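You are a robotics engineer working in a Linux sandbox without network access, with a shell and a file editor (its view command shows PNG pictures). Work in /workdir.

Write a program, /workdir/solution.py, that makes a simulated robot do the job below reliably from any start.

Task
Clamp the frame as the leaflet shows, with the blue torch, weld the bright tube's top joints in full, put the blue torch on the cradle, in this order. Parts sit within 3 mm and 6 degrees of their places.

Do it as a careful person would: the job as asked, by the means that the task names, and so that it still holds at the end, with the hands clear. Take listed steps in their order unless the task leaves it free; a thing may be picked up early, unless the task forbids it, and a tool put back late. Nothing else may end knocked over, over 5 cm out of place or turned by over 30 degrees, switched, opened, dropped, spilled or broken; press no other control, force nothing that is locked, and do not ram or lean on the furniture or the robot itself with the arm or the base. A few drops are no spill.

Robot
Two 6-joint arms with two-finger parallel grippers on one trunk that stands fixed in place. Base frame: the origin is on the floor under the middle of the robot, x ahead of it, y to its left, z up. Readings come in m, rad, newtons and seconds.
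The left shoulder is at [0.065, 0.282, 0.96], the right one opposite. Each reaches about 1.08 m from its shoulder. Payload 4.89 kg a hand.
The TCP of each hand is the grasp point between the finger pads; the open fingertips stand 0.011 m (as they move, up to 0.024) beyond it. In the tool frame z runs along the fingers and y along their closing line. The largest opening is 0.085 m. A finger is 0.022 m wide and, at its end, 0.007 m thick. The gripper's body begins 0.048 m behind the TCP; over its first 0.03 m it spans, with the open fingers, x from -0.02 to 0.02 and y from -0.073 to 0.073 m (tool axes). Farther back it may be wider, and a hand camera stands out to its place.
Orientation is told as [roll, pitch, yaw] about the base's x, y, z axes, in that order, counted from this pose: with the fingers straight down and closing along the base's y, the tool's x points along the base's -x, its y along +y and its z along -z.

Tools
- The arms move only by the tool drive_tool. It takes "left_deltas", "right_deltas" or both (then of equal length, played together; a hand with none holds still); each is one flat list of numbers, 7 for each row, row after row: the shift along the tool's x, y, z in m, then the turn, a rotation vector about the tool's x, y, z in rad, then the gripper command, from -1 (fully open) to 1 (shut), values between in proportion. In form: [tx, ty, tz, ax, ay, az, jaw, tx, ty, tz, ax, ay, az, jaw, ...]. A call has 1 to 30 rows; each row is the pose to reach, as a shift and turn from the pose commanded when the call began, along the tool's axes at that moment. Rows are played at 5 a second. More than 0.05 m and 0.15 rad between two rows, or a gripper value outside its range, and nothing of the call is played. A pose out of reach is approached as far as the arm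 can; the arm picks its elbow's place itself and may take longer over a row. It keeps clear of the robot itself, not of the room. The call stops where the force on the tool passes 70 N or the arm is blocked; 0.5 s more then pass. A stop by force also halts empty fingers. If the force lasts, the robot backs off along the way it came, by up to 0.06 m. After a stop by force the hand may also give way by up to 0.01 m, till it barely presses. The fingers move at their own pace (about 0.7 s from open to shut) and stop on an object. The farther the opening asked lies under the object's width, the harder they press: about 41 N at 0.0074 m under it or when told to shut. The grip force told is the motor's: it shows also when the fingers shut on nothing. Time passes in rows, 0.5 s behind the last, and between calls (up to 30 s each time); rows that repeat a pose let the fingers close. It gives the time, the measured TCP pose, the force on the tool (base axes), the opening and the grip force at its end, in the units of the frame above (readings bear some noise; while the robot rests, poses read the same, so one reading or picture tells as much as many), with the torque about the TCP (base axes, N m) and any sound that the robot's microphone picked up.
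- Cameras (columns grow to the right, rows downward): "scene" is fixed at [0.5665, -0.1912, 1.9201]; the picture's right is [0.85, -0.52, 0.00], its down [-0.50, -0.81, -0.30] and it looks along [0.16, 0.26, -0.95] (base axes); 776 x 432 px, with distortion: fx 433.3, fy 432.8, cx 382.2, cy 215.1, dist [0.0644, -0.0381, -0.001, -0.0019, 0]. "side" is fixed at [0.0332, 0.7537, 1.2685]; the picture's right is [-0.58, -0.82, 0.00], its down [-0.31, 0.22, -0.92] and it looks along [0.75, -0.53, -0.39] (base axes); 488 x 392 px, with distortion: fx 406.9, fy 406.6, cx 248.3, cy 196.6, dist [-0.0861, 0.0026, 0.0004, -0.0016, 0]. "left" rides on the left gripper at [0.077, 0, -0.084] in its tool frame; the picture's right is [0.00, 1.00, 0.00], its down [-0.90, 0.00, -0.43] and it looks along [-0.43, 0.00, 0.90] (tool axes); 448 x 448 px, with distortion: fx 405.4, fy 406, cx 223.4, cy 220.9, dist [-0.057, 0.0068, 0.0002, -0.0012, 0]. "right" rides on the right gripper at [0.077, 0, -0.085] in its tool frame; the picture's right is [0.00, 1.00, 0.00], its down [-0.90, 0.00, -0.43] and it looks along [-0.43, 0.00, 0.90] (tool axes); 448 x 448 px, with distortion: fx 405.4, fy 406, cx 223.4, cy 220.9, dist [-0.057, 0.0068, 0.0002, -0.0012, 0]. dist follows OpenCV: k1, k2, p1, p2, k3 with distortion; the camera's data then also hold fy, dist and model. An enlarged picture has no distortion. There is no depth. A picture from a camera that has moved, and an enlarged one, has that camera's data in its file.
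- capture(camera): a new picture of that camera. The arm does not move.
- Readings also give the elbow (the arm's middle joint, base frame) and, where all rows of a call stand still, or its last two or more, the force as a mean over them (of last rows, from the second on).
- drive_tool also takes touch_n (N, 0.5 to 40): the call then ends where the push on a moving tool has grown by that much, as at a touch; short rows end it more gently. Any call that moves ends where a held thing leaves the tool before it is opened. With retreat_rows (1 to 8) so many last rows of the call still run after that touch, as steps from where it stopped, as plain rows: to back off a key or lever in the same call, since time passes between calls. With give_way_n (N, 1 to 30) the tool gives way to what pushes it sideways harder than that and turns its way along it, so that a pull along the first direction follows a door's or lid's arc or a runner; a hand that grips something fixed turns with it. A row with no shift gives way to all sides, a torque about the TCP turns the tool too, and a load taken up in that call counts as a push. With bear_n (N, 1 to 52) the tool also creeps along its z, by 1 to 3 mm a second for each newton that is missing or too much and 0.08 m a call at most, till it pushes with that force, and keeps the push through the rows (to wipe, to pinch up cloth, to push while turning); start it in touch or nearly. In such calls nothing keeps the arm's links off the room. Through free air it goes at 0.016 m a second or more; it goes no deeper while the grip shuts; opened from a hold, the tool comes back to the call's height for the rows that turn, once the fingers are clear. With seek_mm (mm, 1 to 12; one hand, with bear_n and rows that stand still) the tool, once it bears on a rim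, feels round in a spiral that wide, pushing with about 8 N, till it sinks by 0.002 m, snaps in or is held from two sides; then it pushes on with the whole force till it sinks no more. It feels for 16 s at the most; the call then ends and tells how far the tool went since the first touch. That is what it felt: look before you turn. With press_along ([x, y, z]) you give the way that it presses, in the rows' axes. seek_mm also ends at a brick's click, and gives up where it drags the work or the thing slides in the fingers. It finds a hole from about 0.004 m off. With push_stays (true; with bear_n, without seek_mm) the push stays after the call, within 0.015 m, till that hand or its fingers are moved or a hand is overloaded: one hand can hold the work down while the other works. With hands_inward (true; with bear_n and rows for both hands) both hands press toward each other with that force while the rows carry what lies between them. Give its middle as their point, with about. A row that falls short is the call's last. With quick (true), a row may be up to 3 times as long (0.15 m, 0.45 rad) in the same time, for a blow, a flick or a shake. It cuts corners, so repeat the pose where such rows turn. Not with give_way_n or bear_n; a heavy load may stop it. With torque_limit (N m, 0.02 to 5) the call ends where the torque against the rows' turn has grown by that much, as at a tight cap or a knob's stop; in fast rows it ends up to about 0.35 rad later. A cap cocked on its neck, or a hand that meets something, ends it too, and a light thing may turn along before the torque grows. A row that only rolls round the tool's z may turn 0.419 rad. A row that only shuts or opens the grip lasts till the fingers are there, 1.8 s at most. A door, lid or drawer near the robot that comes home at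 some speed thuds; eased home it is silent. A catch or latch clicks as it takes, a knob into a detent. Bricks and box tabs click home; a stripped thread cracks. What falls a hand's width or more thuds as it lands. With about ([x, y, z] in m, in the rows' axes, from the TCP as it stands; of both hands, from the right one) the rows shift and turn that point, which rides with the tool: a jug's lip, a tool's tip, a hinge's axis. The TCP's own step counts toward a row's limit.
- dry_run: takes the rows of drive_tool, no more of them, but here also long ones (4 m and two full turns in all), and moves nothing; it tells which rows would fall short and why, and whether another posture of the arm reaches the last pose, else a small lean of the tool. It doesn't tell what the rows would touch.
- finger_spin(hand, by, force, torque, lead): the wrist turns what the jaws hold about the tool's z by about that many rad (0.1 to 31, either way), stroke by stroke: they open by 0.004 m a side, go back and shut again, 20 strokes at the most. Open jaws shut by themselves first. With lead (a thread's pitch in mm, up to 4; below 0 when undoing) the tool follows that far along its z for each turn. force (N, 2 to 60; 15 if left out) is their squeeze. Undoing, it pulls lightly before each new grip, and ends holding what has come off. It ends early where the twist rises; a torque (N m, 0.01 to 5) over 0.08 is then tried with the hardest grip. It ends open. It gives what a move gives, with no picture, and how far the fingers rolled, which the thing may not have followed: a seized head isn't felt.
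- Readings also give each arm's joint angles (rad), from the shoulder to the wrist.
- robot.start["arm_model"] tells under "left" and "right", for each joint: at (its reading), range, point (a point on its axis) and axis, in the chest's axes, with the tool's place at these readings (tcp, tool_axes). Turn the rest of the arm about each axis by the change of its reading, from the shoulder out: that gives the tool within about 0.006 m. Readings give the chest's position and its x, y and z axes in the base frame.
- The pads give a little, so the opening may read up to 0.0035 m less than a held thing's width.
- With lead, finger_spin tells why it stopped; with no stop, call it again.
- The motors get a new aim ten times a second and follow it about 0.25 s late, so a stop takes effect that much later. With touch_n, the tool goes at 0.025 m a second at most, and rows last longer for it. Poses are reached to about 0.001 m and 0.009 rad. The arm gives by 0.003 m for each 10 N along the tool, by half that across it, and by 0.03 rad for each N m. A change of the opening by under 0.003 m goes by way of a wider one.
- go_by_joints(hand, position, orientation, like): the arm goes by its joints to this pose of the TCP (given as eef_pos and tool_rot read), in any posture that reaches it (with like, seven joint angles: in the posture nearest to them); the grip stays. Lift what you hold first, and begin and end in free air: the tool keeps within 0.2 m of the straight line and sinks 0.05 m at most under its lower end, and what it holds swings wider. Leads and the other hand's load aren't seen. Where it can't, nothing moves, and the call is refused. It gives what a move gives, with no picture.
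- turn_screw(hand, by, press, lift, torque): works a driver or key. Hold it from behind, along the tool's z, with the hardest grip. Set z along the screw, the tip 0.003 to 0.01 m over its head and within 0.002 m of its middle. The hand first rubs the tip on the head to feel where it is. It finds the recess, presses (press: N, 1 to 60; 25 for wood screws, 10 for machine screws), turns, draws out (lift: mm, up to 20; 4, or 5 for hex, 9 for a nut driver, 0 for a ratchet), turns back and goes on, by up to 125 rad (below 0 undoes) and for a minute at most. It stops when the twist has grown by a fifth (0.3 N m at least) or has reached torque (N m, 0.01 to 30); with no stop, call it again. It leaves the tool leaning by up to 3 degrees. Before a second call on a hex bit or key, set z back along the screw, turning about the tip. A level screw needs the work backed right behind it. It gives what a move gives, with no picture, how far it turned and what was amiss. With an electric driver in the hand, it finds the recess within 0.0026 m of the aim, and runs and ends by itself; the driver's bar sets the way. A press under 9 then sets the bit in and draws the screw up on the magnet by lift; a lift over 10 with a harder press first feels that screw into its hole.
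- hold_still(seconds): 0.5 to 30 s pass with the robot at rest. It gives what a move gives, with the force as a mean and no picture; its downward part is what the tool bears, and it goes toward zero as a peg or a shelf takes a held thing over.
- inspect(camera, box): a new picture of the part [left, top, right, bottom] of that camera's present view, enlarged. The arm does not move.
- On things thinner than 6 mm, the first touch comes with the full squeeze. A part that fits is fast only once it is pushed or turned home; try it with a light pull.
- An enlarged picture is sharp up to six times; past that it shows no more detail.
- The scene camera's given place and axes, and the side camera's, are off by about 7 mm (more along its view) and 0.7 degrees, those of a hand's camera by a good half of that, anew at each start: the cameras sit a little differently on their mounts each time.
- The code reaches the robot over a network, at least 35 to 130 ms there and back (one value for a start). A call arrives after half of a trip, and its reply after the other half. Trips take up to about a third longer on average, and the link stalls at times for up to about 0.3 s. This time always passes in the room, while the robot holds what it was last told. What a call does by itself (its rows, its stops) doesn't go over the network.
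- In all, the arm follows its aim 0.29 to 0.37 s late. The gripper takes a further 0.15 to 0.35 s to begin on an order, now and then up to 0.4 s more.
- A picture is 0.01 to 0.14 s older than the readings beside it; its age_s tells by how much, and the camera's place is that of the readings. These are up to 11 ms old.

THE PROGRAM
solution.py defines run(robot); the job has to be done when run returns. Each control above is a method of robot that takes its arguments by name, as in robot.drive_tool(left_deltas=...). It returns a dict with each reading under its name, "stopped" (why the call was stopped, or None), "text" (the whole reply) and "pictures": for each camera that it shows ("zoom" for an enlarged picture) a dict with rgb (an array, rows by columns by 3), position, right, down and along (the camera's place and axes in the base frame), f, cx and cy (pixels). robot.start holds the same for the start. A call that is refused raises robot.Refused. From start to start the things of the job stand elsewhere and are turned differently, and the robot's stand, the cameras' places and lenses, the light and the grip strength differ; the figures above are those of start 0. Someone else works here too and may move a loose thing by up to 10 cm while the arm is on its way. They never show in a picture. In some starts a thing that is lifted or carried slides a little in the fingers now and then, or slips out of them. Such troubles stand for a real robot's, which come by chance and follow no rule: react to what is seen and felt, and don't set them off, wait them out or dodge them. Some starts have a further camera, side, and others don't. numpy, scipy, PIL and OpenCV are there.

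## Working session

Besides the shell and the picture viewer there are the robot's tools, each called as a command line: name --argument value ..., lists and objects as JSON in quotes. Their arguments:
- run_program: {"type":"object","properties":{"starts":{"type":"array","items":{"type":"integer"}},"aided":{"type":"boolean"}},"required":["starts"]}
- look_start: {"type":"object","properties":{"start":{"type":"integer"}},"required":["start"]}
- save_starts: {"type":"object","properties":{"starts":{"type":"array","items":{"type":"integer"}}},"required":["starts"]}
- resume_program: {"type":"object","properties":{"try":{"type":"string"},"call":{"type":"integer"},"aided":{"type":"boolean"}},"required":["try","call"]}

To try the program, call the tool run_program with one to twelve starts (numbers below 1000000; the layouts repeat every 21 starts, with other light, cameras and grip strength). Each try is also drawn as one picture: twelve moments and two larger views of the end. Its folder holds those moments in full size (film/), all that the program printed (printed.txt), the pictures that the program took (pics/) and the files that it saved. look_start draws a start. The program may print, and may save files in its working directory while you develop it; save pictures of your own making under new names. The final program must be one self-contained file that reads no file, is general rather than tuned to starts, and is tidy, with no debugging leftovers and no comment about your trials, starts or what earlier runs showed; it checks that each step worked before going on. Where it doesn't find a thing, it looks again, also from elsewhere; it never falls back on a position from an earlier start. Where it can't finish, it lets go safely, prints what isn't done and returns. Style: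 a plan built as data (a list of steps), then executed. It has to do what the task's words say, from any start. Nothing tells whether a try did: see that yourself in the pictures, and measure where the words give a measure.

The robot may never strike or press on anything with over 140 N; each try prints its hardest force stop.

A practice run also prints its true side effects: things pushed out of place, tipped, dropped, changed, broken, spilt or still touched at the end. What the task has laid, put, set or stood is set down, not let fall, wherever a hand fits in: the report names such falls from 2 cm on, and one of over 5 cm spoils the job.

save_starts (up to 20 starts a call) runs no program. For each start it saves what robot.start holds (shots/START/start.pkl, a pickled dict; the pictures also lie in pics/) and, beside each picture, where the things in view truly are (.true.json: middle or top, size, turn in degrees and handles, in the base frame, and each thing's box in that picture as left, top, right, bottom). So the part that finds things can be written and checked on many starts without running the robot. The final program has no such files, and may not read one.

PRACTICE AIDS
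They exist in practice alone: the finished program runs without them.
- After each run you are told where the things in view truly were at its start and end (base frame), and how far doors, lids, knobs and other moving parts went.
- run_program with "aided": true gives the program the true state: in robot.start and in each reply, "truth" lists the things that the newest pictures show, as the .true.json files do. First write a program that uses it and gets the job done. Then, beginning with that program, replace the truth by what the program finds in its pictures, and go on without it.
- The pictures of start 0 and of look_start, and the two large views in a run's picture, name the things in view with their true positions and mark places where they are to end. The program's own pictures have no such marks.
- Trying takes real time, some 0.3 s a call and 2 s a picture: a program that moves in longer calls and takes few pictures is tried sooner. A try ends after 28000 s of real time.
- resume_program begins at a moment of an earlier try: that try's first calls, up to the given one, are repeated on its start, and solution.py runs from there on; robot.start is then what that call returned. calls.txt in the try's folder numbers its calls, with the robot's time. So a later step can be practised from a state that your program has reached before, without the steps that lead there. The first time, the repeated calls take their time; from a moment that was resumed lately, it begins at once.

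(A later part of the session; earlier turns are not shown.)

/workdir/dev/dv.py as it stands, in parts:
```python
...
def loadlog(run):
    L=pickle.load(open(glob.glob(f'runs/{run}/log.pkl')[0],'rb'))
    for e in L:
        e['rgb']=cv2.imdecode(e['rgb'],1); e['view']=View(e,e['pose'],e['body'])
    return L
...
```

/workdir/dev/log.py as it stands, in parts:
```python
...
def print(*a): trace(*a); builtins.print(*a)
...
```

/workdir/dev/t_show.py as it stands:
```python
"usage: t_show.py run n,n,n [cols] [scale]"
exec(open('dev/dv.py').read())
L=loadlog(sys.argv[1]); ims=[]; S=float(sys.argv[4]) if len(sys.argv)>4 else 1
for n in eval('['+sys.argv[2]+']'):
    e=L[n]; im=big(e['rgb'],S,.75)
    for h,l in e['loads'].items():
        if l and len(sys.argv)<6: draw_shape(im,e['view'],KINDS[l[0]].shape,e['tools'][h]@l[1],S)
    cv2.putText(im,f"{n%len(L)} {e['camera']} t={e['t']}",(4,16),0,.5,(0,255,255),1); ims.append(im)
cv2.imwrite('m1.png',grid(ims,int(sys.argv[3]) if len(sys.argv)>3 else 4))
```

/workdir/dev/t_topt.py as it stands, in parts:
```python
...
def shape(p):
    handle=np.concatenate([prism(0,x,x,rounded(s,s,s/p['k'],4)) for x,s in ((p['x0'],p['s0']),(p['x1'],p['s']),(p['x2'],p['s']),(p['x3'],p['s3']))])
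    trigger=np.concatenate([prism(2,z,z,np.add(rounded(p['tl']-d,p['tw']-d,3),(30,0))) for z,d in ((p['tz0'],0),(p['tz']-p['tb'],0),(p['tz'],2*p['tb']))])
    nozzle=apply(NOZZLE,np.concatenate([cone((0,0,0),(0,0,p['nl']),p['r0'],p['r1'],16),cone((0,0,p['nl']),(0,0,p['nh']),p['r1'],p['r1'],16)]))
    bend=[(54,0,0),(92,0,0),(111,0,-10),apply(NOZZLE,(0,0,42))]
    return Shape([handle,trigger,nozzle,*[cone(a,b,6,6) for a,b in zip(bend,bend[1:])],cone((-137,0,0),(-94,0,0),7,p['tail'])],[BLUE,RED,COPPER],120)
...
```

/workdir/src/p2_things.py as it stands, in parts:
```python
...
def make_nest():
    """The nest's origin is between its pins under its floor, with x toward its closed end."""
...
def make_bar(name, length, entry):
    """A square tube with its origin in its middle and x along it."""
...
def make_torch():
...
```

```bash
cd /workdir; grep -v "off aim\|unmoved" runs/012_start4/trace.txt | cut -c1-170 | sed -n '/== 5/,$p' | head -30; grep -l "stage" runs/*/trace.txt | tr '\n' ' '; echo; grep -h "stage" runs/01[2-9]*/trace.txt runs/022*/trace.txt | sort | uniq -c; cat dev/t_plan.py; ls shots | tr '\n' ' '
```

```text
== 5 lay the right beam in its nests   call 176 view 60 t 390 real 484
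   examine beam 0.68 881 [ 0.13 -0.22  0.02 -0.01 -0.    0.01] [-13.86 191.13 -19.48]
   examine beam 0.47 999 [-0.37 -0.44 -0.09 -0.01 -0.01  0.19] [193.47 251.   -19.6 ]
lay the right beam in its nests: the beam is not where it was seen
   beam [193.01 251.35 -19.5 ] 0.81 0.82 523
   examine beam 0.68 891 [-0.08 -0.04 -0.02 -0.01  0.    0.01] [-13.95 191.09 -19.5 ]
   examine beam 0.47 999 [-0.15 -0.49 -0.07 -0.01 -0.01  0.14] [193.51 251.24 -19.57]
lay the right beam in its nests: the beam is not where it was seen
   beam [193.01 251.36 -19.5 ] 0.81 0.82 523
   examine beam 0.72 871 [ 0.16  0.2  -0.03 -0.01 -0.01  0.03] [-13.78 191.29 -19.53]
   examine beam 0.48 999 [-0.04 -0.57 -0.05 -0.01  0.    0.28] [193.58 251.35 -19.56]
lay the right beam in its nests: the beam is not where it was seen
   beam [193.02 251.34 -19.51] 0.81 0.83 523
   examine beam 0.61 881 [-0.34 -0.13 -0.   -0.01  0.01 -0.01] [-14.12 191.16 -19.53]
   examine beam 0.51 999 [-0.15 -0.23 -0.08 -0.01 -0.01  0.14] [193.26 251.21 -19.58]
lay the right beam in its nests: the beam is not where it was seen
   beam [193.01 251.36 -19.5 ] 0.81 0.83 523
   examine beam 0.67 881 [ 0.02  0.17 -0.   -0.01 -0.01  0.05] [-14.1  191.33 -19.54]
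   examine beam 0.46 998 [-0.13 -0.75 -0.08 -0.01 -0.01  0.27] [193.77 251.27 -19.59]
lay the right beam in its nests: the beam is not where it was seen
NOT DONE
runs/012_start2/trace.txt runs/012_start3/trace.txt runs/012_start4/trace.txt runs/022_start2/trace.txt runs/022_start3/trace.txt runs/022_start4/trace.txt runs/022_start6/trace.txt 
      2   transfer left stage 0.4 25.0 41.0 [-12.     0.    18.13   0.   180.     0.  ]
      1   transfer left stage 0.5 25.0 41.0 [-12.     0.    18.13   0.   180.     0.  ]
      1   transfer left stage 0.5 25.0 41.0 [-12.     0.    18.13 180.     0.     0.  ]
      1   transfer left stage 2.1 20.0 36.0 [  7.23 -34.99  10.   -89.75  -7.85   7.85]
      2   transfer left stage 5.8 25.0 41.0 [   4.71    0.     26.72 -179.32   -0.     15.69]
      2   transfer left stage 6.2 25.0 41.0 [  26.71    0.     26.72 -179.32   -0.     15.69]
      2   transfer left stage 6.3 25.0 41.0 [  26.71    0.     26.72 -179.32   -0.     15.69]
      1   transfer left stage 7.7 36.2 52.2 [  21.96    0.     34.62 -177.27   -0.     31.26]
      1   transfer left stage 9.0 45.5 61.5 [  3.   -12.11  13.99 -90.73  90.73  52.38]
      1   transfer right stage 0.4 36.2 52.2 [  3.    0.   27.2   0.  180.    0. ]
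      2   transfer right stage 1.5 36.2 52.2 [  11.6     0.     24.9  -173.87   -0.     46.59]
      1   transfer right stage 4.8 25.0 41.0 [-12.     0.    27.13 180.     0.     0.  ]
      1   transfer right stage 5.3 36.2 45.2 [  24.03    0.     32.85   -0.   -170.     -0.  ]
      1   transfer right stage 8.6 5.0 15.0 [   3.98  -15.6    37.54   -0.   -170.     -0.  ]
      1   transfer right stage 8.7 5.0 15.0 [   3.98  -15.6    37.54   -0.   -170.     -0.  ]
import glob,json,time,sys
for f in sorted(glob.glob('src/p[1-3]_*.py')): exec(compile(open(f).read(),f,'exec'))
np.set_printoptions(precision=1,suppress=True,linewidth=200)
cy=[.1,.05,-.05,0,-.05,.05,.1,0,.05,.1]
def layout(s):
    seen={}
    for f in glob.glob(f'shots/{s}/pics/*.true.json'):
        for t in json.load(open(f))['things']:
            if t['name'] in('yellow nest','dark beam','bright tube'): seen[(t['name'],tuple(t['centre']))]=t
    c=Cell({'left':np.array([60,420,960.]),'right':np.array([60,-420,960.])})
    c.bench=shift(895 if s==2 else 845,cy[s]*1000,772); c.cradle=c.torch=c.bench@CRADLE_PLACE
    c.leaflet=np.array([c.bench@box(240,500,0,480,-32,300)])
    for (n,p),t in sorted(seen.items()):
        T=shift(*np.array(p)*1000)
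        if n=='yellow nest':
            T=T@(turn('y',-t['tilt']) if t['tilt']>20 else np.eye(4))@turn('z',t['yaw']-90)@shift(-2.95,0,-4.5); k=NEST
        else: T=T@shift(z=0.5)@turn('z',t['yaw']); k=BEAM if n=='dark beam' else TUBE
        c.loose.append(Part(k,T,1.0))
    return c
GOALS=[(NEST,shift(75,75)),(NEST,shift(75,-75)),(NEST,shift(-75,75)@turn('z',180)),(NEST,shift(-75,-75)@turn('z',180)),(BEAM,shift(0,-75,18.5)),(BEAM,shift(0,75,18.5)),(TUBE,shift(25,0,18.5)@turn('z',90))]
if __name__=='__main__':
  for s in map(int,sys.argv[1:]):
    c=layout(s); print('== start',s)
    for kind,g in GOALS:
        goal=c.bench@g
        part=min((p for p in c.loose if p.kind is kind),key=lambda p:norm(p.centre-goal[:3,3]))
        for k in range(4):
            t0=time.time(); t=c.next_transfer(part,part.pose,goal)
            if t is None: print(kind.name,'NONE',apply(inv(c.bench),part.centre),round(time.time()-t0,1)); sh=c.shove(part,goal); print('  shove',sh and (sh[0],c.state(sh[0],sh[1][-1]),sh[2][:3,3]-sh[1][-1][:3,3]),round(time.time()-t0,1)); break
            A,B=t.source@t.grasp,t.target@t.grasp
            print(kind.name,apply(inv(c.bench),part.centre),'->',apply(inv(c.bench),t.target[:3,3]),t.hand,'final' if t.final else 'STAGE','skew %.0f'%apart(t.lying,t.source)[1],'cost %.1f w %.0f/%.0f'%(t.cost,t.width,t.opening),'tip',apply(t.grasp,[0,0,fingertip(t.width)]),'lean %.0f %.0f'%(np.degrees(np.arccos(-A[2,2]-1e-9*np.sign(-A[2,2]))),np.degrees(np.arccos(min(1,-B[2,2])))),'roll %.0f %.0f'%(c.posture(t.hand,A).roll,c.posture(t.hand,B).roll),'%.1fs'%(time.time()-t0))
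            part.pose=t.target
            if t.final: break
        part.pose=goal; part.doubt=0; c.loose.remove(part); c.fitted.append(part)
0 1 2 3 4 5 6 7 8 9 
```

```bash
cd /workdir; for r in 022_start2 022_start3 022_start4 022_start6 012_start2 012_start3 012_start4; do echo "## $r"; grep -v "off aim\|unmoved" runs/$r/trace.txt | cut -c1-150 | grep -A6 -B1 "stage [5-9].*\(36.2\|5.0 15\|45.5\|20.0\)" | head -24; done; grep -v "off aim\|unmoved" runs/022_start6/trace.txt | grep -B8 -A12 "not seen in the fingers" | head -40 | cut -c1-150
```

```text
## 022_start2
## 022_start3
## 022_start4
   examine nest 0.9 1052 [ 1.2  -0.11  0.32 -0.88 -0.78 -0.59] [178.29 -33.1  -21.02]
  transfer right stage 8.6 5.0 15.0 [   3.98  -15.6    37.54   -0.   -170.     -0.  ]
  grip 4.8 [-0.6 -0.9  1.1] [0.02, 0.04, -0.01] [-1.93 -1.85 -1.19  0.22 -0.08 -0.04]
  load 1 0.76 413 [ 2.22  0.66 -0.28  2.62 -0.22 -0.17] [0.2  0.1  0.37 0.42 0.76 0.25]
  above [-0.07 -0.08 -0.15] [-0.7  -0.55 15.51] [ 0.5  0.  -1.3]
  lowered True [-0.07 -0.08 -0.15] [ 0.5  -0.75 -1.19] [-0.8 -0.6  0.6] [-0.02, -0.01, 0.0]
   examine nest 0.89 1052 [-0.2   1.69  1.23  0.19 -0.09 -0.6 ] [-11.9   -1.51  11.07]
  transfer right final 1.0 36.2 52.2 [  3.    0.   33.2 180.    0.    0. ]
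## 022_start6
   examine nest 0.83 1296 [-0.16 -0.47  0.15  0.39  0.27  0.21] [ -16.42 -211.61  -20.96]
  transfer right stage 5.3 36.2 45.2 [  24.03    0.     32.85   -0.   -170.     -0.  ]
  grip 36.6 [-0.4  0.   0.4] [0.01, 0.0, 0.0] [ 0.36 -0.37 -1.39  0.1  -0.3  -0.17]
  load 1 0.9 623 [-0.57 -0.23  1.24 -0.52 -0.04  0.24] [0.13 0.05 0.22 0.36 0.58 0.19]
  above [-0.15 -0.01  0.22] [ 0.44  0.08 15.33] [ 0.6 -0.5 -1.6]
  lowered True [-0.1  -0.04  0.22] [-0.36 -0.42  0.03] [0.2 0.3 0.4] [0.04, 0.03, 0.01]
   examine nest 0.83 1255 [-0.13  0.34 -0.04  0.24 -0.66 -0.24] [-14.07  -0.5   10.96]
  transfer left final 2.3 36.2 52.2 [ -0.51   0.    29.89 179.32   0.    15.69]
--
   examine nest 0.91 754 [ -0.43  -6.51  16.65 -72.67 -16.08 -11.79] [-134.83  128.67   -4.28]
  transfer left stage 7.7 36.2 52.2 [  21.96    0.     34.62 -177.27   -0.     31.26]
  grip 3.8 [-4.1 -3.5 20. ] [0.31, 0.0, 0.17] [ 0.4   4.76 -7.84 -0.51  0.17 -0.51]
seat the near right nest: the fingers did not close well on the nest
   nest [-140.73  122.76  -11.  ] 0.58 0.31 0.17
   examine nest 0.22 1165 [  2.72   2.05   8.53  43.51   0.34 -16.46] [-138.33  132.25  -12.42]
   examine nest 0.79 857 [   7.07    1.72   17.37   14.28 -116.92  119.77] [-133.88  131.44   -3.66]
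  transfer left stage 2.1 20.0 36.0 [  7.23 -34.99  10.   -89.75  -7.85   7.85]
--
   examine nest 0.85 493 [ 1.02 -0.44  0.42  0.62 -0.16 -0.4 ] [-14.06  -1.19  17.78]
  transfer left stage 9.0 45.5 61.5 [  3.   -12.11  13.99 -90.73  90.73  52.38]
  grip 45.7 [-1.1 -0.2  0. ] [-0.01, -0.03, 0.01] [ 0.84  0.25  0.1   0.07 -0.21 -0.13]
  load 1 0.45 249 [-3.83  0.1   0.72 -0.1  -2.1   0.1 ] [0.42 0.19 0.48 0.51 0.47 0.45]
  load 1 0.44 249 [-3.41  0.17  0.37 -0.11 -2.37 -0.03] [0.42 0.19 0.48 0.51 0.48 0.46]
seat the near right nest: the nest is not seen in the fingers
## 012_start2
## 012_start3
## 012_start4
   examine nest 0.87 1063 [ 0.41 -0.01  0.13 -0.87 -0.56 -0.48] [178.6  -32.42 -21.2 ]
  transfer right stage 8.7 5.0 15.0 [   3.98  -15.6    37.54   -0.   -170.     -0.  ]
  grip 5.0 [ 0.1 -0.4 -0.4] [-0.01, 0.0, -0.01] [ 0.16  0.01  0.76  0.35 -0.3  -0.11]
  load 1 0.85 387 [ 0.26  0.25 -2.91  0.02  0.11  0.05] [0.19 0.09 0.34 0.39 0.71 0.23]
  above [0.14 0.09 0.18] [-0.39  0.66 15.68] [ 0.3 -0.3 -1.3]
  lowered True [ 0.08 -0.01  0.16] [ 0.81 -0.74 -0.12] [0.4 1.  0.6] [0.03, 0.0, -0.01]
   examine nest 0.88 1059 [-0.14 -0.32  0.08 -0.01  0.18  0.06] [-13.38  -0.37  10.96]
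  transfer right final 0.9 36.2 52.2 [  3.    0.   33.2 180.    0.    0. ]
  above [-0.11  0.07  0.16] [ 0.24  0.2  15.67] [ 0.6 -0.5 -1.5]
  lowered True [ 0.28 -0.37  0.29] [ 0.44 -0.5  -0.83] [-0.7  0.3 -0.3] [0.03, -0.06, 0.01]
   examine nest 0.23 1157 [  8.71   3.92   4.81   0.09 -72.23 152.94] [-18.46  -8.84  13.36]
   examine nest 0.85 493 [ 1.02 -0.44  0.42  0.62 -0.16 -0.4 ] [-14.06  -1.19  17.78]
  transfer left stage 9.0 45.5 61.5 [  3.   -12.11  13.99 -90.73  90.73  52.38]
  grip 45.7 [-1.1 -0.2  0. ] [-0.01, -0.03, 0.01] [ 0.84  0.25  0.1   0.07 -0.21 -0.13]
  load 1 0.45 249 [-3.83  0.1   0.72 -0.1  -2.1   0.1 ] [0.42 0.19 0.48 0.51 0.47 0.45]
  load 1 0.44 249 [-3.41  0.17  0.37 -0.11 -2.37 -0.03] [0.42 0.19 0.48 0.51 0.48 0.46]
seat the near right nest: the nest is not seen in the fingers
  above [0.01 0.01 0.2 ] [ 0.07 -0.29 32.11] [ 0.8  0.2 -1.6]
  lowered True [-0.12 -0.38  0.18] [-0.23  0.01  9.61] [ 1.2  0.2 -0.1] [0.01, -0.01, -0.02]
   nest [-143.74 -285.12  -11.  ] 0.83 0.79 1.18
   examine nest 0.81 1121 [ 0.93  1.59 -1.97  2.16  0.13  0.12] [-148.38 -280.87  -21.74]
  transfer right final 3.5 36.2 45.2 [  3.    0.   36.2 180.    0.    0. ]
  grip 35.9 [-0.6 -0.2  1.3] [0.06, 0.06, -0.03] [ 0.09 -0.16 -0.57 -0.06  0.3   0.37]
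  load 2 0.82 867 [ 0.52 -0.06 -0.89 -0.27 -0.87 -0.11] [0.06 0.05 0.07 0.23 0.2  0.15]
  above [ 0.27  0.1  -0.01] [-0.1  -0.5  15.59] [ 0.3 -0.1 -2. ]
  lowered True [ 0.16 -0.07 -0.01] [-0.   -0.1   0.89] [-0.5  0.2 -0.2] [0.04, -0.01, -0.02]
  check 0.82 1013 [-0.14 -0.18 -0.5   0.07 -0.19 -0.08]
== 5 lay the right beam in its nests   call 262 view 100 t 617 real 1084
   examine beam 0.79 974 [-0.05  1.06  0.15 -0.02 -0.01  0.07] [-54.86 386.32 -19.35]
--
  above [ 0.21 -0.14 -0.08] [ 0.48 -0.35 31.83] [ 0.5 -0.5 -3.5]
  lowered True [-0.32  0.1  -0.41] [ 0.08 -0.05  9.03] [ 0.2  0.2 -2.4] [0.01, -0.01, -0.02]
  load 2 0.44 472 [-0.76  0.06  0.5  -0.13 -1.52 -0.22] [0.15 0.22 0.18 0.16 0.1  0.28]
  load 2 0.55 472 [-0.16  0.   -0.45 -0.05 -1.77 -0.05] [0.14 0.22 0.16 0.16 0.1  0.29]
  above [ 0.33 -0.22  0.18] [-0.11 -0.19 32.  ] [-0.4 -1.2 -3.2]
  lowered True [-0.1   0.23  0.06] [-0.81  0.01  7.4 ] [-3.2  0.6 -0.9] [-0.09, 0.14, -0.22]
  load 2 0.41 472 [ 0.05  0.06  1.04 -0.19 -1.52 -0.23] [0.16 0.21 0.17 0.14 0.1  0.27]
  load 2 0.44 474 [ 0.39  0.09  0.63 -0.13 -1.64 -0.19] [0.15 0.22 0.17 0.14 0.1  0.29]
lay the torch on its cradle: the torch is not seen in the fingers
  load 2 0.48 474 [ 0.56  0.11  0.87  0.02 -1.87 -0.32] [0.16 0.23 0.18 0.15 0.11 0.29]
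  load 2 0.4 472 [-0.71  0.2   0.81 -0.15 -1.55 -0.38] [0.14 0.21 0.18 0.15 0.09 0.28]
lay the torch on its cradle: the torch is not seen in the fingers
  load 2 0.54 470 [ 0.63  0.12  0.07  0.04 -1.93 -0.21] [0.13 0.23 0.17 0.16 0.1  0.29]
lay the torch on its cradle: the torch cannot be put in its place as it is held
NOT DONE
```

```bash
cd /workdir; grep -v "off aim\|unmoved" runs/022_start6/trace.txt | sed -n '/== 4/,/== 5/p' | cut -c1-170; cat > /tmp/q.py <<'E'
exec(open('dev/dv.py').read())
L=loadlog('022_start6'); B=L[-1]['bench'][:3,3]
for n,e in enumerate(L):
    if 44<n<100 and e['camera']!='scene': print(n,e['camera'],e['t'],[((np.array(t['centre'])*1000-B).round().tolist(),t['yaw'],t['tilt']) for t in e['truth'] if 'nest' in t['name'] and (t['tilt']>0 or abs(abs(t['centre'][1]*1000-B[1])-75)>2)], 'held' if any(e['loads'].values()) else '')
E
timeout 200 python3 -u /tmp/q.py | cut -c1-200; sed -n '/^def find_nest/,/^def bar_poses/p' src/p4_vision.py
```

```text
== 4 seat the near right nest   call 158 view 63 t 363 real 636
   examine nest 0.82 1044 [0.37 0.44 0.43 0.15 0.65 0.15] [-52.22 200.45 -20.63]
  transfer left final 2.8 36.2 52.2 [  24.6     0.     30.09 -173.87   -0.     46.59]
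  grip 36.1 [-0.8  0.  -0.4] [-0.02, -0.01, -0.01] [ 0.16 -0.16  0.48 -0.26  0.13 -0.13]
   [drive_tool t=400.4] stopped in row 11 (left hand): the held thing left the tool; the commanded pose is now the measured one
seat the near right nest: stopped in row 11 (left hand): the held thing left the tool; the commanded pose is now the measured one
   nest [-140.73  121.25  -11.  ] 0.71 0.44 0.66
   examine nest 0.22 1022 [  8.09   3.13  10.16  -3.54 -20.75 166.65] [-143.87  119.65  -10.95]
   examine nest 0.91 754 [ -0.43  -6.51  16.65 -72.67 -16.08 -11.79] [-134.83  128.67   -4.28]
  transfer left stage 7.7 36.2 52.2 [  21.96    0.     34.62 -177.27   -0.     31.26]
  grip 3.8 [-4.1 -3.5 20. ] [0.31, 0.0, 0.17] [ 0.4   4.76 -7.84 -0.51  0.17 -0.51]
seat the near right nest: the fingers did not close well on the nest
   nest [-140.73  122.76  -11.  ] 0.58 0.31 0.17
   examine nest 0.22 1165 [  2.72   2.05   8.53  43.51   0.34 -16.46] [-138.33  132.25  -12.42]
   examine nest 0.79 857 [   7.07    1.72   17.37   14.28 -116.92  119.77] [-133.88  131.44   -3.66]
  transfer left stage 2.1 20.0 36.0 [  7.23 -34.99  10.   -89.75  -7.85   7.85]
  grip 20.2 [ 1.4 -0.6  0. ] [-0.04, 0.02, 0.0] [ 0.73 -0.32 -0.13  0.16 -0.19 -0.03]
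  load 1 0.88 244 [-1.08  0.13  1.63  0.04 -1.   -0.09] [0.27 0.11 0.4  0.37 0.33 0.24]
  above [-0.11  0.07  0.16] [ 0.24  0.2  15.67] [ 0.6 -0.5 -1.5]
  lowered True [ 0.28 -0.37  0.29] [ 0.44 -0.5  -0.83] [-0.7  0.3 -0.3] [0.03, -0.06, 0.01]
   examine nest 0.23 1157 [  8.71   3.92   4.81   0.09 -72.23 152.94] [-18.46  -8.84  13.36]
   examine nest 0.85 493 [ 1.02 -0.44  0.42  0.62 -0.16 -0.4 ] [-14.06  -1.19  17.78]
  transfer left stage 9.0 45.5 61.5 [  3.   -12.11  13.99 -90.73  90.73  52.38]
  grip 45.7 [-1.1 -0.2  0. ] [-0.01, -0.03, 0.01] [ 0.84  0.25  0.1   0.07 -0.21 -0.13]
  load 1 0.45 249 [-3.83  0.1   0.72 -0.1  -2.1   0.1 ] [0.42 0.19 0.48 0.51 0.47 0.45]
  load 1 0.44 249 [-3.41  0.17  0.37 -0.11 -2.37 -0.03] [0.42 0.19 0.48 0.51 0.48 0.46]
seat the near right nest: the nest is not seen in the fingers
  above [0.01 0.01 0.2 ] [ 0.07 -0.29 32.11] [ 0.8  0.2 -1.6]
  lowered True [-0.12 -0.38  0.18] [-0.23  0.01  9.61] [ 1.2  0.2 -0.1] [0.01, -0.01, -0.02]
   nest [-143.74 -285.12  -11.  ] 0.83 0.79 1.18
   examine nest 0.81 1121 [ 0.93  1.59 -1.97  2.16  0.13  0.12] [-148.38 -280.87  -21.74]
  transfer right final 3.5 36.2 45.2 [  3.    0.   36.2 180.    0.    0. ]
  grip 35.9 [-0.6 -0.2  1.3] [0.06, 0.06, -0.03] [ 0.09 -0.16 -0.57 -0.06  0.3   0.37]
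  load 2 0.82 867 [ 0.52 -0.06 -0.89 -0.27 -0.87 -0.11] [0.06 0.05 0.07 0.23 0.2  0.15]
  above [ 0.27  0.1  -0.01] [-0.1  -0.5  15.59] [ 0.3 -0.1 -2. ]
  lowered True [ 0.16 -0.07 -0.01] [-0.   -0.1   0.89] [-0.5  0.2 -0.2] [0.04, -0.01, -0.02]
  check 0.82 1013 [-0.14 -0.18 -0.5   0.07 -0.19 -0.08]
== 5 lay the right beam in its nests   call 262 view 100 t 617 real 1084
46 left 248.8 [([-54.0, 203.0, -16.0], -134.0, 0), ([-64.0, -286.0, -16.0], 6.0, 0), ([-16.0, -3.0, 16.0], -30.0, 0)] 
47 left 252.9 [([-54.0, 203.0, -16.0], -134.0, 0), ([-64.0, -286.0, -16.0], 6.0, 0), ([-16.0, -3.0, 16.0], -30.0, 0)] 
48 left 259.6 [([-54.0, 203.0, -16.0], -134.0, 0), ([-64.0, -286.0, -16.0], 6.0, 0), ([-16.0, -3.0, 16.0], -30.0, 0)] 
49 left 283.4 [([-54.0, 203.0, -16.0], -134.0, 0), ([-64.0, -286.0, -16.0], 6.0, 0), ([77.0, -76.0, 37.0], 90.0, 1)] held
50 right 288.6 [([-54.0, 203.0, -16.0], -134.0, 0), ([-64.0, -286.0, -16.0], 6.0, 0), ([77.0, -76.0, 37.0], 90.0, 1)] held
51 left 298.1 [([-54.0, 203.0, -16.0], -134.0, 0), ([-64.0, -286.0, -16.0], 6.0, 0)] 
52 right 298.1 [([-54.0, 203.0, -16.0], -134.0, 0), ([-64.0, -286.0, -16.0], 6.0, 0)] 
56 right 319.2 [([-54.0, 203.0, -16.0], -134.0, 0), ([-64.0, -286.0, -16.0], 6.0, 0)] 
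57 right 322.3 [([-54.0, 203.0, -16.0], -134.0, 0), ([-64.0, -286.0, -16.0], 6.0, 0)] 
58 right 330.6 [([-54.0, 203.0, -16.0], -134.0, 0), ([-64.0, -286.0, -16.0], 6.0, 0)] 
59 right 348.2 [([-54.0, 203.0, -16.0], -134.0, 0), ([-77.0, 77.0, 37.0], -90.0, 0)] held
60 left 353.1 [([-54.0, 203.0, -16.0], -134.0, 0), ([-77.0, 77.0, 37.0], -90.0, 0)] held
61 left 362.9 [([-54.0, 203.0, -16.0], -134.0, 0)] 
62 right 362.9 [([-54.0, 203.0, -16.0], -134.0, 0)] 
66 left 377.7 [([-54.0, 203.0, -16.0], -134.0, 0)] 
67 left 380.8 [([-54.0, 203.0, -16.0], -134.0, 0)] 
68 left 388.2 [([-54.0, 203.0, -16.0], -134.0, 0)] 
72 left 410.0 [([-137.0, 124.0, -3.0], -142.0, 75)] 
73 left 414.3 [([-137.0, 124.0, -3.0], -142.0, 75)] 
74 left 432.6 [([-137.0, 124.0, -3.0], -142.0, 75)] 
78 left 451.1 [([-137.0, 127.0, -3.0], -180.0, 88)] 
79 left 455.5 [([-137.0, 127.0, -3.0], -180.0, 88)] 
80 left 480.5 [([-137.0, 127.0, -3.0], -180.0, 88)] 
81 left 491.4 [([-13.0, -5.0, 49.0], -105.0, 90)] held
85 left 510.1 [([-15.0, -7.0, 18.0], -64.0, 90)] 
86 left 514.3 [([-15.0, -7.0, 18.0], -64.0, 90)] 
87 left 532.8 [([-15.0, -7.0, 18.0], -64.0, 90)] 
88 left 548.2 [([-151.0, -282.0, 15.0], 0.0, 21)] held
89 left 548.2 [([-151.0, -282.0, 15.0], 1.0, 21)] held
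93 right 572.6 [([-147.0, -285.0, -18.0], -29.0, 36)] 
94 right 577.0 [([-147.0, -285.0, -18.0], -29.0, 36)] 
95 right 586.8 [([-147.0, -285.0, -18.0], -29.0, 36)] 
96 right 601.2 [([-77.0, -76.0, 35.0], -90.0, 2)] held
97 left 607.3 [([-77.0, -76.0, 35.0], -90.0, 1)] held
98 left 616.9 [] 
99 right 616.9 [] 
def find_nest(views, point, blockers, yellow, attitudes, slack):
    """The fit of a nest near a point, tried from some attitudes, and the share of its outline that is yellow."""
    maps = [NestMap(view, point, blockers, yellow) for view in views]
    options = []
    for attitude in attitudes:
        values, pixels = zip(*(one.best_place(shift(*point) @ attitude @ shift(*-NEST.shape.middle)) for one in maps))
        options.append((sum(values), attitude, pixels))
    fits = []
    for _, attitude, pixels in sorted(options, key=lambda option: -option[0])[:3 + len(options) // 50]:
        start = shift(*nearest_point(views, pixels, point, slack[:3])) @ attitude @ shift(*-NEST.shape.middle)
        fits.append(fit(views, NEST.shape, start, blockers, slack, reaches=(4, 3, 2.5, 2, 1.5, 1, 0.8)))

    def merit(found):
        return sum(one.agreement(found.pose) for one in maps) / (1500 * len(maps))

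    best = max(fits, key=lambda found: merit(found) + found.support)
    return best, merit(best)


UPRIGHT = [turn("z", yaw) for yaw in range(0, 360, 15)]
ON_ITS_PINS = [yaw @ turn("x", roll) for yaw in UPRIGHT for roll in (0, 36, -36)]
ANY_WAY_UP = [yaw @ frame(np.zeros(3), up, (1, 0.01, 0.3)).T for yaw in UPRIGHT
              for up in itertools.product((-1, 0, 1), repeat=3) if any(up)]


# Bars are found by their straight edges.

def bar_poses(chart, kind, masked, count):
```

```bash
cd /workdir; sed -n '/^class View/,/^class Chart/p' src/p4_vision.py; sed -n '/^class Shape/,$p' src/p1_geom.py; timeout 100 python3 -u dev/t_show.py 022_start5 '117,118,110,111' 4 1.1
```

```text
class View:
    """An undistorted picture with its camera's pose and the robot's own boxes at that moment."""

    def __init__(self, picture, pose, body):
        self.image = np.asarray(picture["rgb"], np.float32)
        self.focal, self.centre = picture["f"], np.array([picture["cx"], picture["cy"]]) - 0.5
        self.size = np.array(self.image.shape[1::-1])
        self.pose, self.body = pose, body[~inside(pose[None, :3, 3], body)[:, 0]]

    @property
    def eye(self):
        return self.pose[:3, 3]

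    def project(self, points):
        local = (points - self.eye) @ self.pose[:3, :3]
        return self.focal * local[..., :2] / np.maximum(local[..., 2:], 1) + self.centre

    def on_level(self, pixels, height):
        """Where the pixels' rays meet a level plane."""
        rays = np.insert((pixels - self.centre) / self.focal, 2, 1, axis=-1) @ self.pose[:3, :3].T
        return self.eye + rays * (height - self.eye[2]) / rays[..., 2:]

    def pixel_size(self, point):
        return (point - self.eye) @ self.pose[:3, 2] / self.focal

    def shows(self, points, blockers=()):
        pixels = self.project(points)
        boxes = np.array([*self.body, *blockers])
        return ((pixels > 2) & (pixels < self.size - 3)).all(-1) & ~hidden(self.eye, points, boxes)

    def cover(self, boxes):
        """The pixels that boxes take up."""
        mask = np.zeros(self.image.shape[:2], np.uint8)
        for corners in (apply(one, CORNERS) for one in boxes):
            if ((corners - self.eye) @ self.pose[:3, 2]).min() > 5:
                cv2.fillConvexPoly(mask, cv2.convexHull(self.project(corners).round().astype(np.int32)), 1)
        return mask


class Chart:
class Shape:
    """A body made of convex pieces, with points along its edges for fitting it to pictures.

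    Pieces for which no hue is given only hide the others. Edges that bend by less than crease show in outline alone.
    """

    def __init__(self, pieces, hues, crease, spacing=1.5):
        self.pieces, self.crease = [np.asarray(piece, float) for piece in pieces], np.cos(np.radians(crease))
        self.corners = np.concatenate(self.pieces)
        self.middle = (self.corners.min(0) + self.corners.max(0)) / 2
        self.radius = norm(self.corners - self.middle, axis=1).max()
        hulls = [ConvexHull(piece) for piece in self.pieces]
        self.planes = [np.unique(hull.equations.round(6), axis=0) for hull in hulls]
        samples = []
        for hull, hue in zip(hulls, hues):
            for start, end, one, other in self._edges(hull):
                runs = int(np.ceil(norm(end - start) / (spacing * RUN)))
                for run in ((np.arange(runs * RUN) + 0.5) / (runs * RUN)).reshape(runs, RUN):
                    points, along = start + run[:, None] * (end - start), unit(end - start)
                    if not self._seamless(points.mean(0), along, one):
                        samples.append((points, along, one, other, norm(end - start) / runs, hue))
        self.runs, self.along, self.one, self.other, self.lengths, self.hues = map(np.array, zip(*samples))
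        self.alike = (np.array(hues)[:, None] == self.hues).all(-1)

    @staticmethod
    def _edges(hull):
        for face, neighbours in enumerate(hull.neighbors):
            for neighbour in neighbours[neighbours > face]:
                one, other = hull.equations[[face, neighbour], :3]
                if one @ other < 0.999:
                    ends = np.intersect1d(hull.simplices[face], hull.simplices[neighbour])
                    yield *hull.points[ends], one, other

    def _seamless(self, point, along, normal):
        """Whether an edge is buried in the body or lies flush in a face."""
        angles = np.radians(np.arange(5, 360, 10))[:, None]
        ring = point + 0.2 * (np.cos(angles) * normal + np.sin(angles) * cross(along, normal))
        inside = np.any([(ring @ p[:, :3].T + p[:, 3] < 0).all(1) for p in self.planes], axis=0).sum()
        return inside == len(ring) or abs(inside - len(ring) / 2) <= 1

    def _met(self, eye, points, until):
        """For each piece, whether the rays from the eye to the points meet it before that share of the way."""
        met = []
        for planes in self.planes:
            slope = (points - eye) @ planes[:, :3].T + 1e-12
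            reach = -(planes[:, :3] @ eye + planes[:, 3]) / slope
            enter = np.where(slope < 0, reach, -np.inf).max(1)
            met.append(enter < np.minimum(np.where(slope > 0, reach, np.inf).min(1), until))
        return np.array(met)

    def visible(self, eye):
        """The runs of edge points seen from the eye, their outward ways and which are on the outline of their hue."""
        middles = self.runs.mean(1)
        sight = unit(eye - middles)
        one, other = (self.one * sight).sum(1) > 0, (self.other * sight).sum(1) > 0
        keep = np.nonzero((one != other) | (one & other & ((self.one * self.other).sum(1) < self.crease)))[0]
        keep = keep[~self._met(eye, middles[keep] + 0.6 * sight[keep], 1).any(0)]
        outward = unit(cross(self.along[keep], sight[keep]))
        outward *= np.sign((outward * (self.one + self.other)[keep]).sum(1, keepdims=True) + 1e-9)
        behind = self._met(eye, middles[keep] + 0.4 * outward, np.inf)[:len(self.alike)]
        return keep, outward, ~(behind & self.alike[:, keep]).any(0)


RUN = 5  # edge points that are matched together


def prism(axis, start, end, section):
    """Corners of a section drawn along an axis; the section gives the other two axes in order."""
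    return np.array([np.insert(np.array(corner, float), axis, at) for at in (start, end) for corner in section])


def rounded(width, height, radius, facets=3):
    """Corners of a centred rectangle with round corners."""
    return [(sx * (width / 2 - radius + radius * np.cos(a)), sy * (height / 2 - radius + radius * np.sin(a)))
            for sx in (-1, 1) for sy in (-1, 1) for a in np.linspace(0, np.pi / 2, facets + 1)]


def cone(start, end, first, last, sides=12):
    """Corners of a round piece that tapers from one radius to another."""
    axes = frame(np.zeros(3), np.subtract(end, start), np.array([0.3, 1.0, 0.2]))
    angles = np.linspace(0, 2 * np.pi, sides, endpoint=False)[:, None]
    ring = np.cos(angles) * axes[:3, 0] + np.sin(angles) * axes[:3, 1]
    return np.concatenate([start + first * ring, end + last * ring])
```

View /workdir/m1.png

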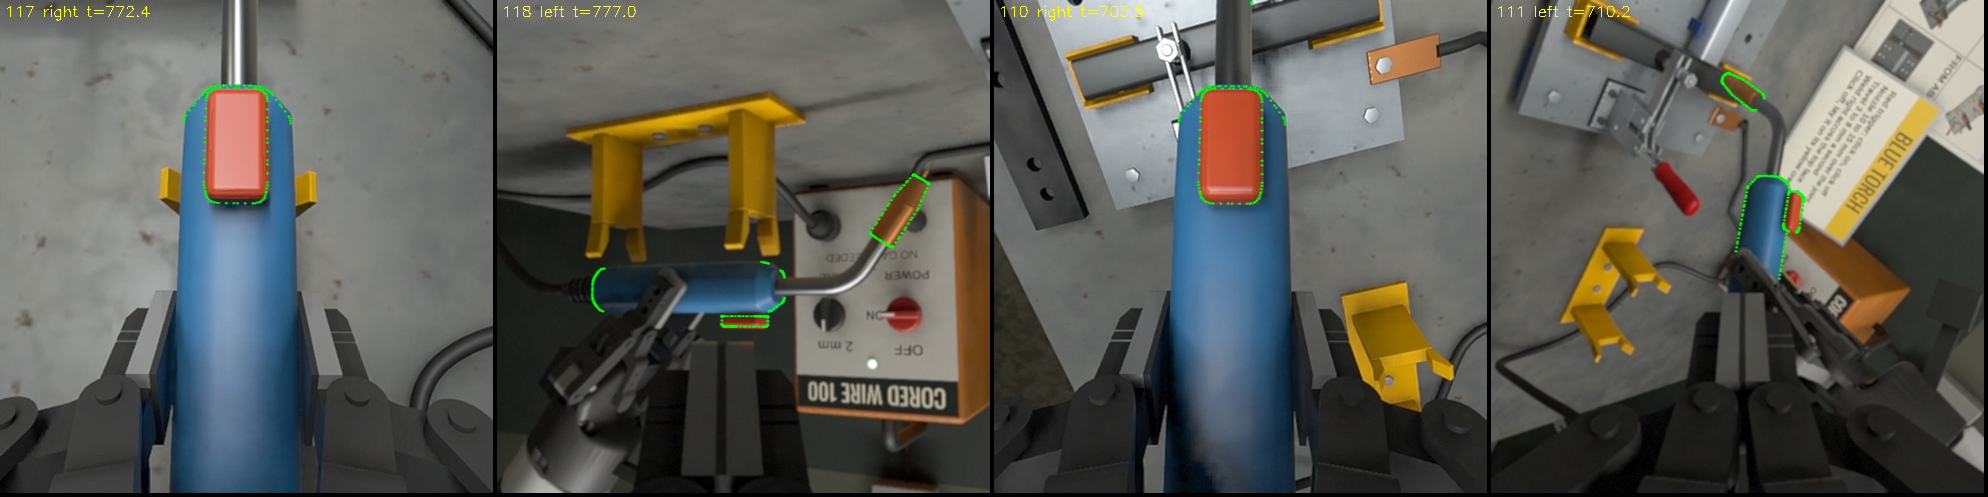

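```bash
cd /workdir; sed -n '/^class Chart/,/^def find_holes/p' src/p4_vision.py | sed -n '22,190p'; cat > /tmp/q.py <<'E'
exec(open('dev/dv.py').read())
def stats():
    for k in (make_nest(),make_bar('b',190,1),make_torch()): print(k.name,len(k.shape.runs),round(k.shape.lengths.sum()),'long',round(k.shape.lengths[np.abs(k.shape.along[:,0])>.99].sum()))
stats()
src=open('src/p1_geom.py').read().replace("abs(inside - len(ring) / 2) <= 1","inside == len(ring) / 2")
exec(src); stats()
E
timeout 200 python3 -u /tmp/q.py
```

```text
    def free(self, boxes):
        """The cells that show something other than these boxes."""
        return np.any([(cv2.remap(view.cover(boxes), pixels, None, cv2.INTER_NEAREST) == 0) & (self.sources == number)
                       for number, (view, pixels) in enumerate(self.maps)], axis=0)


# The fixture plate is found, and the cameras are calibrated, by the plate's sixteen holes.

def dark_spots(view, level, span):
    """Points on a level where the view shows round dark spots of the holes' size."""
    pitch = max(0.7 * view.pixel_size(level[:3, 3]), 0.5)
    chart = Chart([view], level, (-span, span), (-span, span), pitch)
    grey = chart.image.mean(2)
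    width = int(20 / pitch) | 1
    ground = cv2.morphologyEx(grey, cv2.MORPH_CLOSE, cv2.getStructuringElement(cv2.MORPH_ELLIPSE, (width, width)))
    dark = np.clip((0.85 - grey / (ground + 1)) / 0.3, 0, 1) * (ground > np.median(grey[chart.valid]) * 0.7)
    labels, _ = ndimage.label(dark > 0.3)
    spots = []
    for index, window in enumerate(ndimage.find_objects(labels), 1):
        rows, columns = np.nonzero(labels[window] == index)
        if not 45 < len(rows) * pitch ** 2 < 190 or not chart.valid[window].all():
            continue
        cells = np.c_[columns + window[1].start, rows + window[0].start]
        weights = dark[cells[:, 1], cells[:, 0]]
        spread = np.linalg.eigvalsh(np.cov(cells.T, aweights=weights))
        if spread[0] > (0.75 - 0.15 * pitch) * spread[1]:
            spots.append(chart.point(np.average(cells, axis=0, weights=weights)))
    return np.array(spots).reshape(-1, 3)


def find_holes(view, level, span):
nest 131 818 long 447
b 344 3226 long 3040
torch 594 3301 long 1731
nest 131 818 long 447
b 344 3226 long 3040
torch 790 4598 long 2795
```

```bash
cd /workdir; sed -n '/^# Parts are\|^def edge_runs\|^@dataclass/,/^# Nests\|^class NestMap/p' src/p4_vision.py | head -150; sed -n '/^def find_propped_bar/,$p' src/p4_vision.py
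```

```text
def edge_runs(view, shape, pose, blockers):
    """A shape's edge runs that a view shows: their numbers, outward ways and whether they are tinted outline."""
    numbers, outward, outline = shape.visible(apply(inv(pose), view.eye))
    middles = apply(pose, shape.runs[numbers].mean(1))
    shown = view.shows(middles + 2 * unit(view.eye - middles), blockers)
    return numbers[shown], outward[shown], outline[shown] & shape.hues[numbers[shown]].any(1)


def contrast(inner, outer, hues, tinted):
    """How well colours on two sides of an edge bear it out; 1 and more is a clear edge."""
    ratio = np.abs(np.log((inner.sum(-1) + 30) / (outer.sum(-1) + 30))) / 0.1
    if not hues.any():
        return ratio
    drop = np.maximum(((inner - outer) * hues).sum(-1), 0) / (0.1 * (inner * np.abs(hues)).sum(-1) + 5)
    return np.where(tinted, drop, ratio * (tint(outer, hues) > 0.2))


def match_edges(view, shape, pose, blockers, reach):
    """For each shown edge run: its middle, outward way, the offset to the picture's edge, its strength and length."""
    numbers, outward, tinted = edge_runs(view, shape, pose, blockers)
    points, outward = apply(pose, shape.runs[numbers]), outward @ pose[:3, :3].T
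    pitch = max(0.5 * view.pixel_size(pose[:3, 3]), reach / 16)
    count = int(reach / pitch) + 2
    steps = np.arange(-count - 3, count + 4) * pitch
    probes = points[:, :, None] + steps[:, None] * outward[:, None, None]
    profiles = ndimage.uniform_filter1d(lookup(view.image, view.project(probes)).mean(1), 3, axis=1)
    strength = contrast(profiles[:, :-4], profiles[:, 4:], shape.hues[numbers, None], tinted[:, None])
    slope = strength[:, 1:-1]
    peaks = (slope >= strength[:, :-2]) & (slope >= strength[:, 2:])
    best = (np.sqrt(slope) * peaks * np.exp(-0.5 * (steps[3:-3] / reach) ** 2)).argmax(1)
    before, top, after = (strength[np.arange(len(best)), best + k] for k in range(3))
    offsets = steps[3:-3][best] + pitch * np.clip(0.5 * (after - before) / (2 * top - before - after + 1e-6), -1, 1)
    return points.mean(1), outward, offsets, np.minimum(top, 1) * peaks.any(1), shape.lengths[numbers], tinted


@dataclass
class Fit:
    pose: np.ndarray
    support: float      # share of the shown edges that the pictures bear out, in the worst direction
    length: float       # length of the shown edges
    spread: np.ndarray  # standard deviations along and about the axes of the prior


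def fit(views, shape, pose, blockers, slack, axes=None, reaches=(4, 2.5, 1.5, 1, 0.8)):
    """Refine a pose. Slack gives the likely error of the first pose along and about the axes."""
    axes = np.eye(3) if axes is None else axes[:3, :3]
    moved = np.zeros(6)
    for reach in reaches:
        middles, outward, offsets, strengths, lengths, tinted = map(np.concatenate, zip(
            *(match_edges(view, shape, pose, blockers, reach) for view in views)))
        centre = apply(pose, shape.middle)
        levers = np.c_[outward @ axes, np.radians(cross(middles - centre, outward) @ axes)]
        noise = max(0.3, reach / 4, *(0.5 * view.pixel_size(centre) for view in views))
        trust = strengths * np.minimum(lengths, 6) / 6 * np.where(tinted | (reach < 2) | ~shape.hues.any(), 1, 0.1)
        step = np.zeros(6)
        for scale in (3, 2, 1, 1):
            weights = trust / (1 + ((offsets - levers @ step) / (scale * noise)) ** 2) / noise ** 2
            normal = levers.T * weights @ levers + np.diag(np.power(slack, -2.0))
            step = np.linalg.solve(normal, levers.T @ (weights * offsets) - moved / np.square(slack))
        moved += step
        pose = shift(*centre) @ twist(np.r_[axes @ step[:3], axes @ step[3:]]) @ shift(*-centre) @ pose
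    borne = strengths * np.exp(-0.5 * ((offsets - levers @ step) / (1.5 * noise)) ** 2)
    telling = lengths[:, None] * (outward @ pose[:3, :3]) ** 2
    shares = (borne @ telling + 15 * borne @ lengths / max(lengths.sum(), 1)) / (telling.sum(0) + 15)
    return Fit(pose, shares.min(), lengths.sum(), np.sqrt(np.diag(inv(normal))))


def rank_poses(views, shape, pose, options, blockers, width=1.5):
    """Poses near a pose, sorted by how well the views bear out the shape's edges there."""
    total = np.zeros(len(options))
    for view in views:
        numbers, outward, tinted = edge_runs(view, shape, pose, blockers)
        image = blur(view.image, max(0.5 * width / view.pixel_size(pose[:3, 3]), 0.6))
        inner, outer = (lookup(image, view.project(
            (shape.runs[numbers].mean(1) + side * width * outward) @ options[:, :3, :3].transpose(0, 2, 1) + options[:, None, :3, 3]))
            for side in (-1, 1))
        strength = contrast(inner, outer, shape.hues[numbers], tinted)
        weights = shape.lengths[numbers] * np.where(np.abs(shape.along[numbers, 0]) < 0.5, 2, 1) * (1 + 2 * tinted)
        total += (strength / (strength + 2)) @ weights
    return options[np.argsort(-total)]


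def search(views, shape, pose, blockers, slack, axes=None):
    """Fit a shape whose pose may be off by up to about twice the slack."""
    middle = shift(*apply(pose, shape.middle))
    middle[:3, :3] = np.eye(3) if axes is None else axes[:3, :3]
    steps = [1.5] * 3 + [np.degrees(1.5 / shape.radius)] * 3
    grids = [np.linspace(-2 * s, 2 * s, 2 * min(int(2 * s / step), 8) + 1) if s > step else [0] for s, step in zip(slack, steps)]
    options = middle @ twist(np.array(list(itertools.product(*grids)))) @ inv(middle) @ pose
    starts = [pose]
    for option in rank_poses(views, shape, pose, options, blockers)[:60]:
        if len(starts) < 4 and all(norm(apply(option, shape.corners) - apply(s, shape.corners), axis=1).max() > 3 for s in starts):
            starts.append(option)
    return max((fit(views, shape, start, blockers, slack, axes, (2.5, 1.5, 1, 0.8)) for start in starts),
               key=lambda found: found.support)


# Nests are found by their colour and outline.
def find_propped_bar(views, kind, pose, blockers, eye):
    """The fit of a bar that looked from the eye as if it lay at a pose, but whose ends may be higher or lower."""
    ends = apply(pose, np.outer((-1, 1), kind.outer[:3, 0]))
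    rises = np.array(list(itertools.product(np.arange(-36, 73, 4.0), repeat=2)))[..., None]
    ends = ends + (eye - ends) * rises / (eye - ends)[:, 2:]
    ways = unit(ends[:, 1] - ends[:, 0])
    poses = frame(ends.mean(1), UP - ways[:, 2:] * ways, ways)[np.abs(ways[:, 2]) < 0.55]
    poses = np.concatenate([poses @ shift(along) for along in range(-20, 21, 5)])
    starts = [start for roll in (turn("x", angle) for angle in range(-30, 46, 15))
              for start in rank_poses(views, kind.shape, pose @ roll, poses @ roll, blockers, 2.0)[:3]]
    return max((fit(views, kind.shape, start, blockers, (4, 3, 3, 8, 2, 2), start) for start in starts),
               key=lambda found: found.support)


def patches(image, hue, least=VIVID):
    """The pixels of each patch of a hue that no other hue outdoes, the largest first."""
    tints = tint(blur(image, 0.7), hue)
    labels, _ = ndimage.label((tints > least) & (tints > tint(image, YELLOW) + 0.15))
    found = [np.argwhere(labels[window] == number)[:, ::-1] + (window[1].start, window[0].start)
             for number, window in enumerate(ndimage.find_objects(labels), 1)]
    return sorted(found, key=len, reverse=True)


def long_axis(points):
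    return np.linalg.eigh(np.cov(points.T))[1][:, -1]


def torch_from_above(chart, masked):
    """The pose of a torch whose handle, the largest blue patch, lies level in the chart; the trigger tells its front."""
    image = chart.image * chart.free(masked)[..., None]
    blue, red = ([chart.point(cells) for cells in patches(image, hue)] for hue in (BLUE, RED))
    if not blue or len(blue[0]) * chart.pitch ** 2 < 1500:
        return None
    handle, way = blue[0], long_axis(blue[0])
    middle = handle.mean(0) + way * np.percentile((handle - handle.mean(0)) @ way, (1, 99)).mean()
    trigger = min((points.mean(0) for points in red), key=lambda point: norm(point - middle), default=middle + way)
    return frame(middle, UP, way * np.sign((trigger - middle) @ way)) @ shift(*-HANDLE_MIDDLE)


def judge_bead(view, joint):
    """The ends of each stretch of a joint that no bead covers, and whether the bead is dull brown anywhere.

    A sound bead is a little warmer in colour than the steel, a spoilt one much warmer.
    """
    chart = Chart([view], joint, (-20, 20), (-12, 12), 0.25)
    warmth = tint(blur(chart.image, 1.5), COPPER)
    bead, brown = (ndimage.binary_opening(ndimage.binary_fill_holes(warmth > np.median(warmth) + more), np.ones((size, size)))
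                   for more, size in ((0.045, 7), (0.155, 13)))
    along = np.arange(bead.shape[1]) * chart.pitch - 20
    middle, across = len(bead) // 2, np.abs(along) < JOINT_HALF - 0.7
    bare = along[across & ~bead[middle]]
    stretches = [(run[0], run[-1]) for run in np.split(bare, 1 + np.nonzero(np.diff(bare) > 8)[0]) if len(run)]
    return stretches, brown[middle, across].any()


def leaflet_foot(chart):
    """The pose of the nearest long edge across the chart behind which it gets brighter, and how clear it is."""
    rise = cv2.Sobel(blur(np.log(chart.image.mean(2) + 10), 2 / chart.pitch), cv2.CV_32F, 1, 0) / (8 * chart.pitch)
    rise = np.clip(rise / 0.012, 0, 1) * cv2.erode(chart.valid.astype(np.uint8), np.ones((9, 9)))
    half, options = int(LEAFLET_WIDTH / 2 / chart.pitch), []
    for angle in range(-30, 31):
        end = half * np.array([-np.sin(np.radians(angle)), np.cos(np.radians(angle))])
        line = cv2.line(np.zeros((2 * half + 1,) * 2, np.float32), *np.int32([half - end, half + end]), 1)
        clear = cv2.filter2D(rise, -1, line / line.sum(), borderType=cv2.BORDER_CONSTANT)
        _, score, _, cell = cv2.minMaxLoc(clear - np.arange(clear.shape[1]) * chart.pitch / 700)
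        options.append((score, cell, angle, clear[cell[::-1]]))
    _, cell, angle, clear = max(options)
    return chart.pose @ shift(*np.multiply(cell, chart.pitch)) @ turn("z", angle), clear
```

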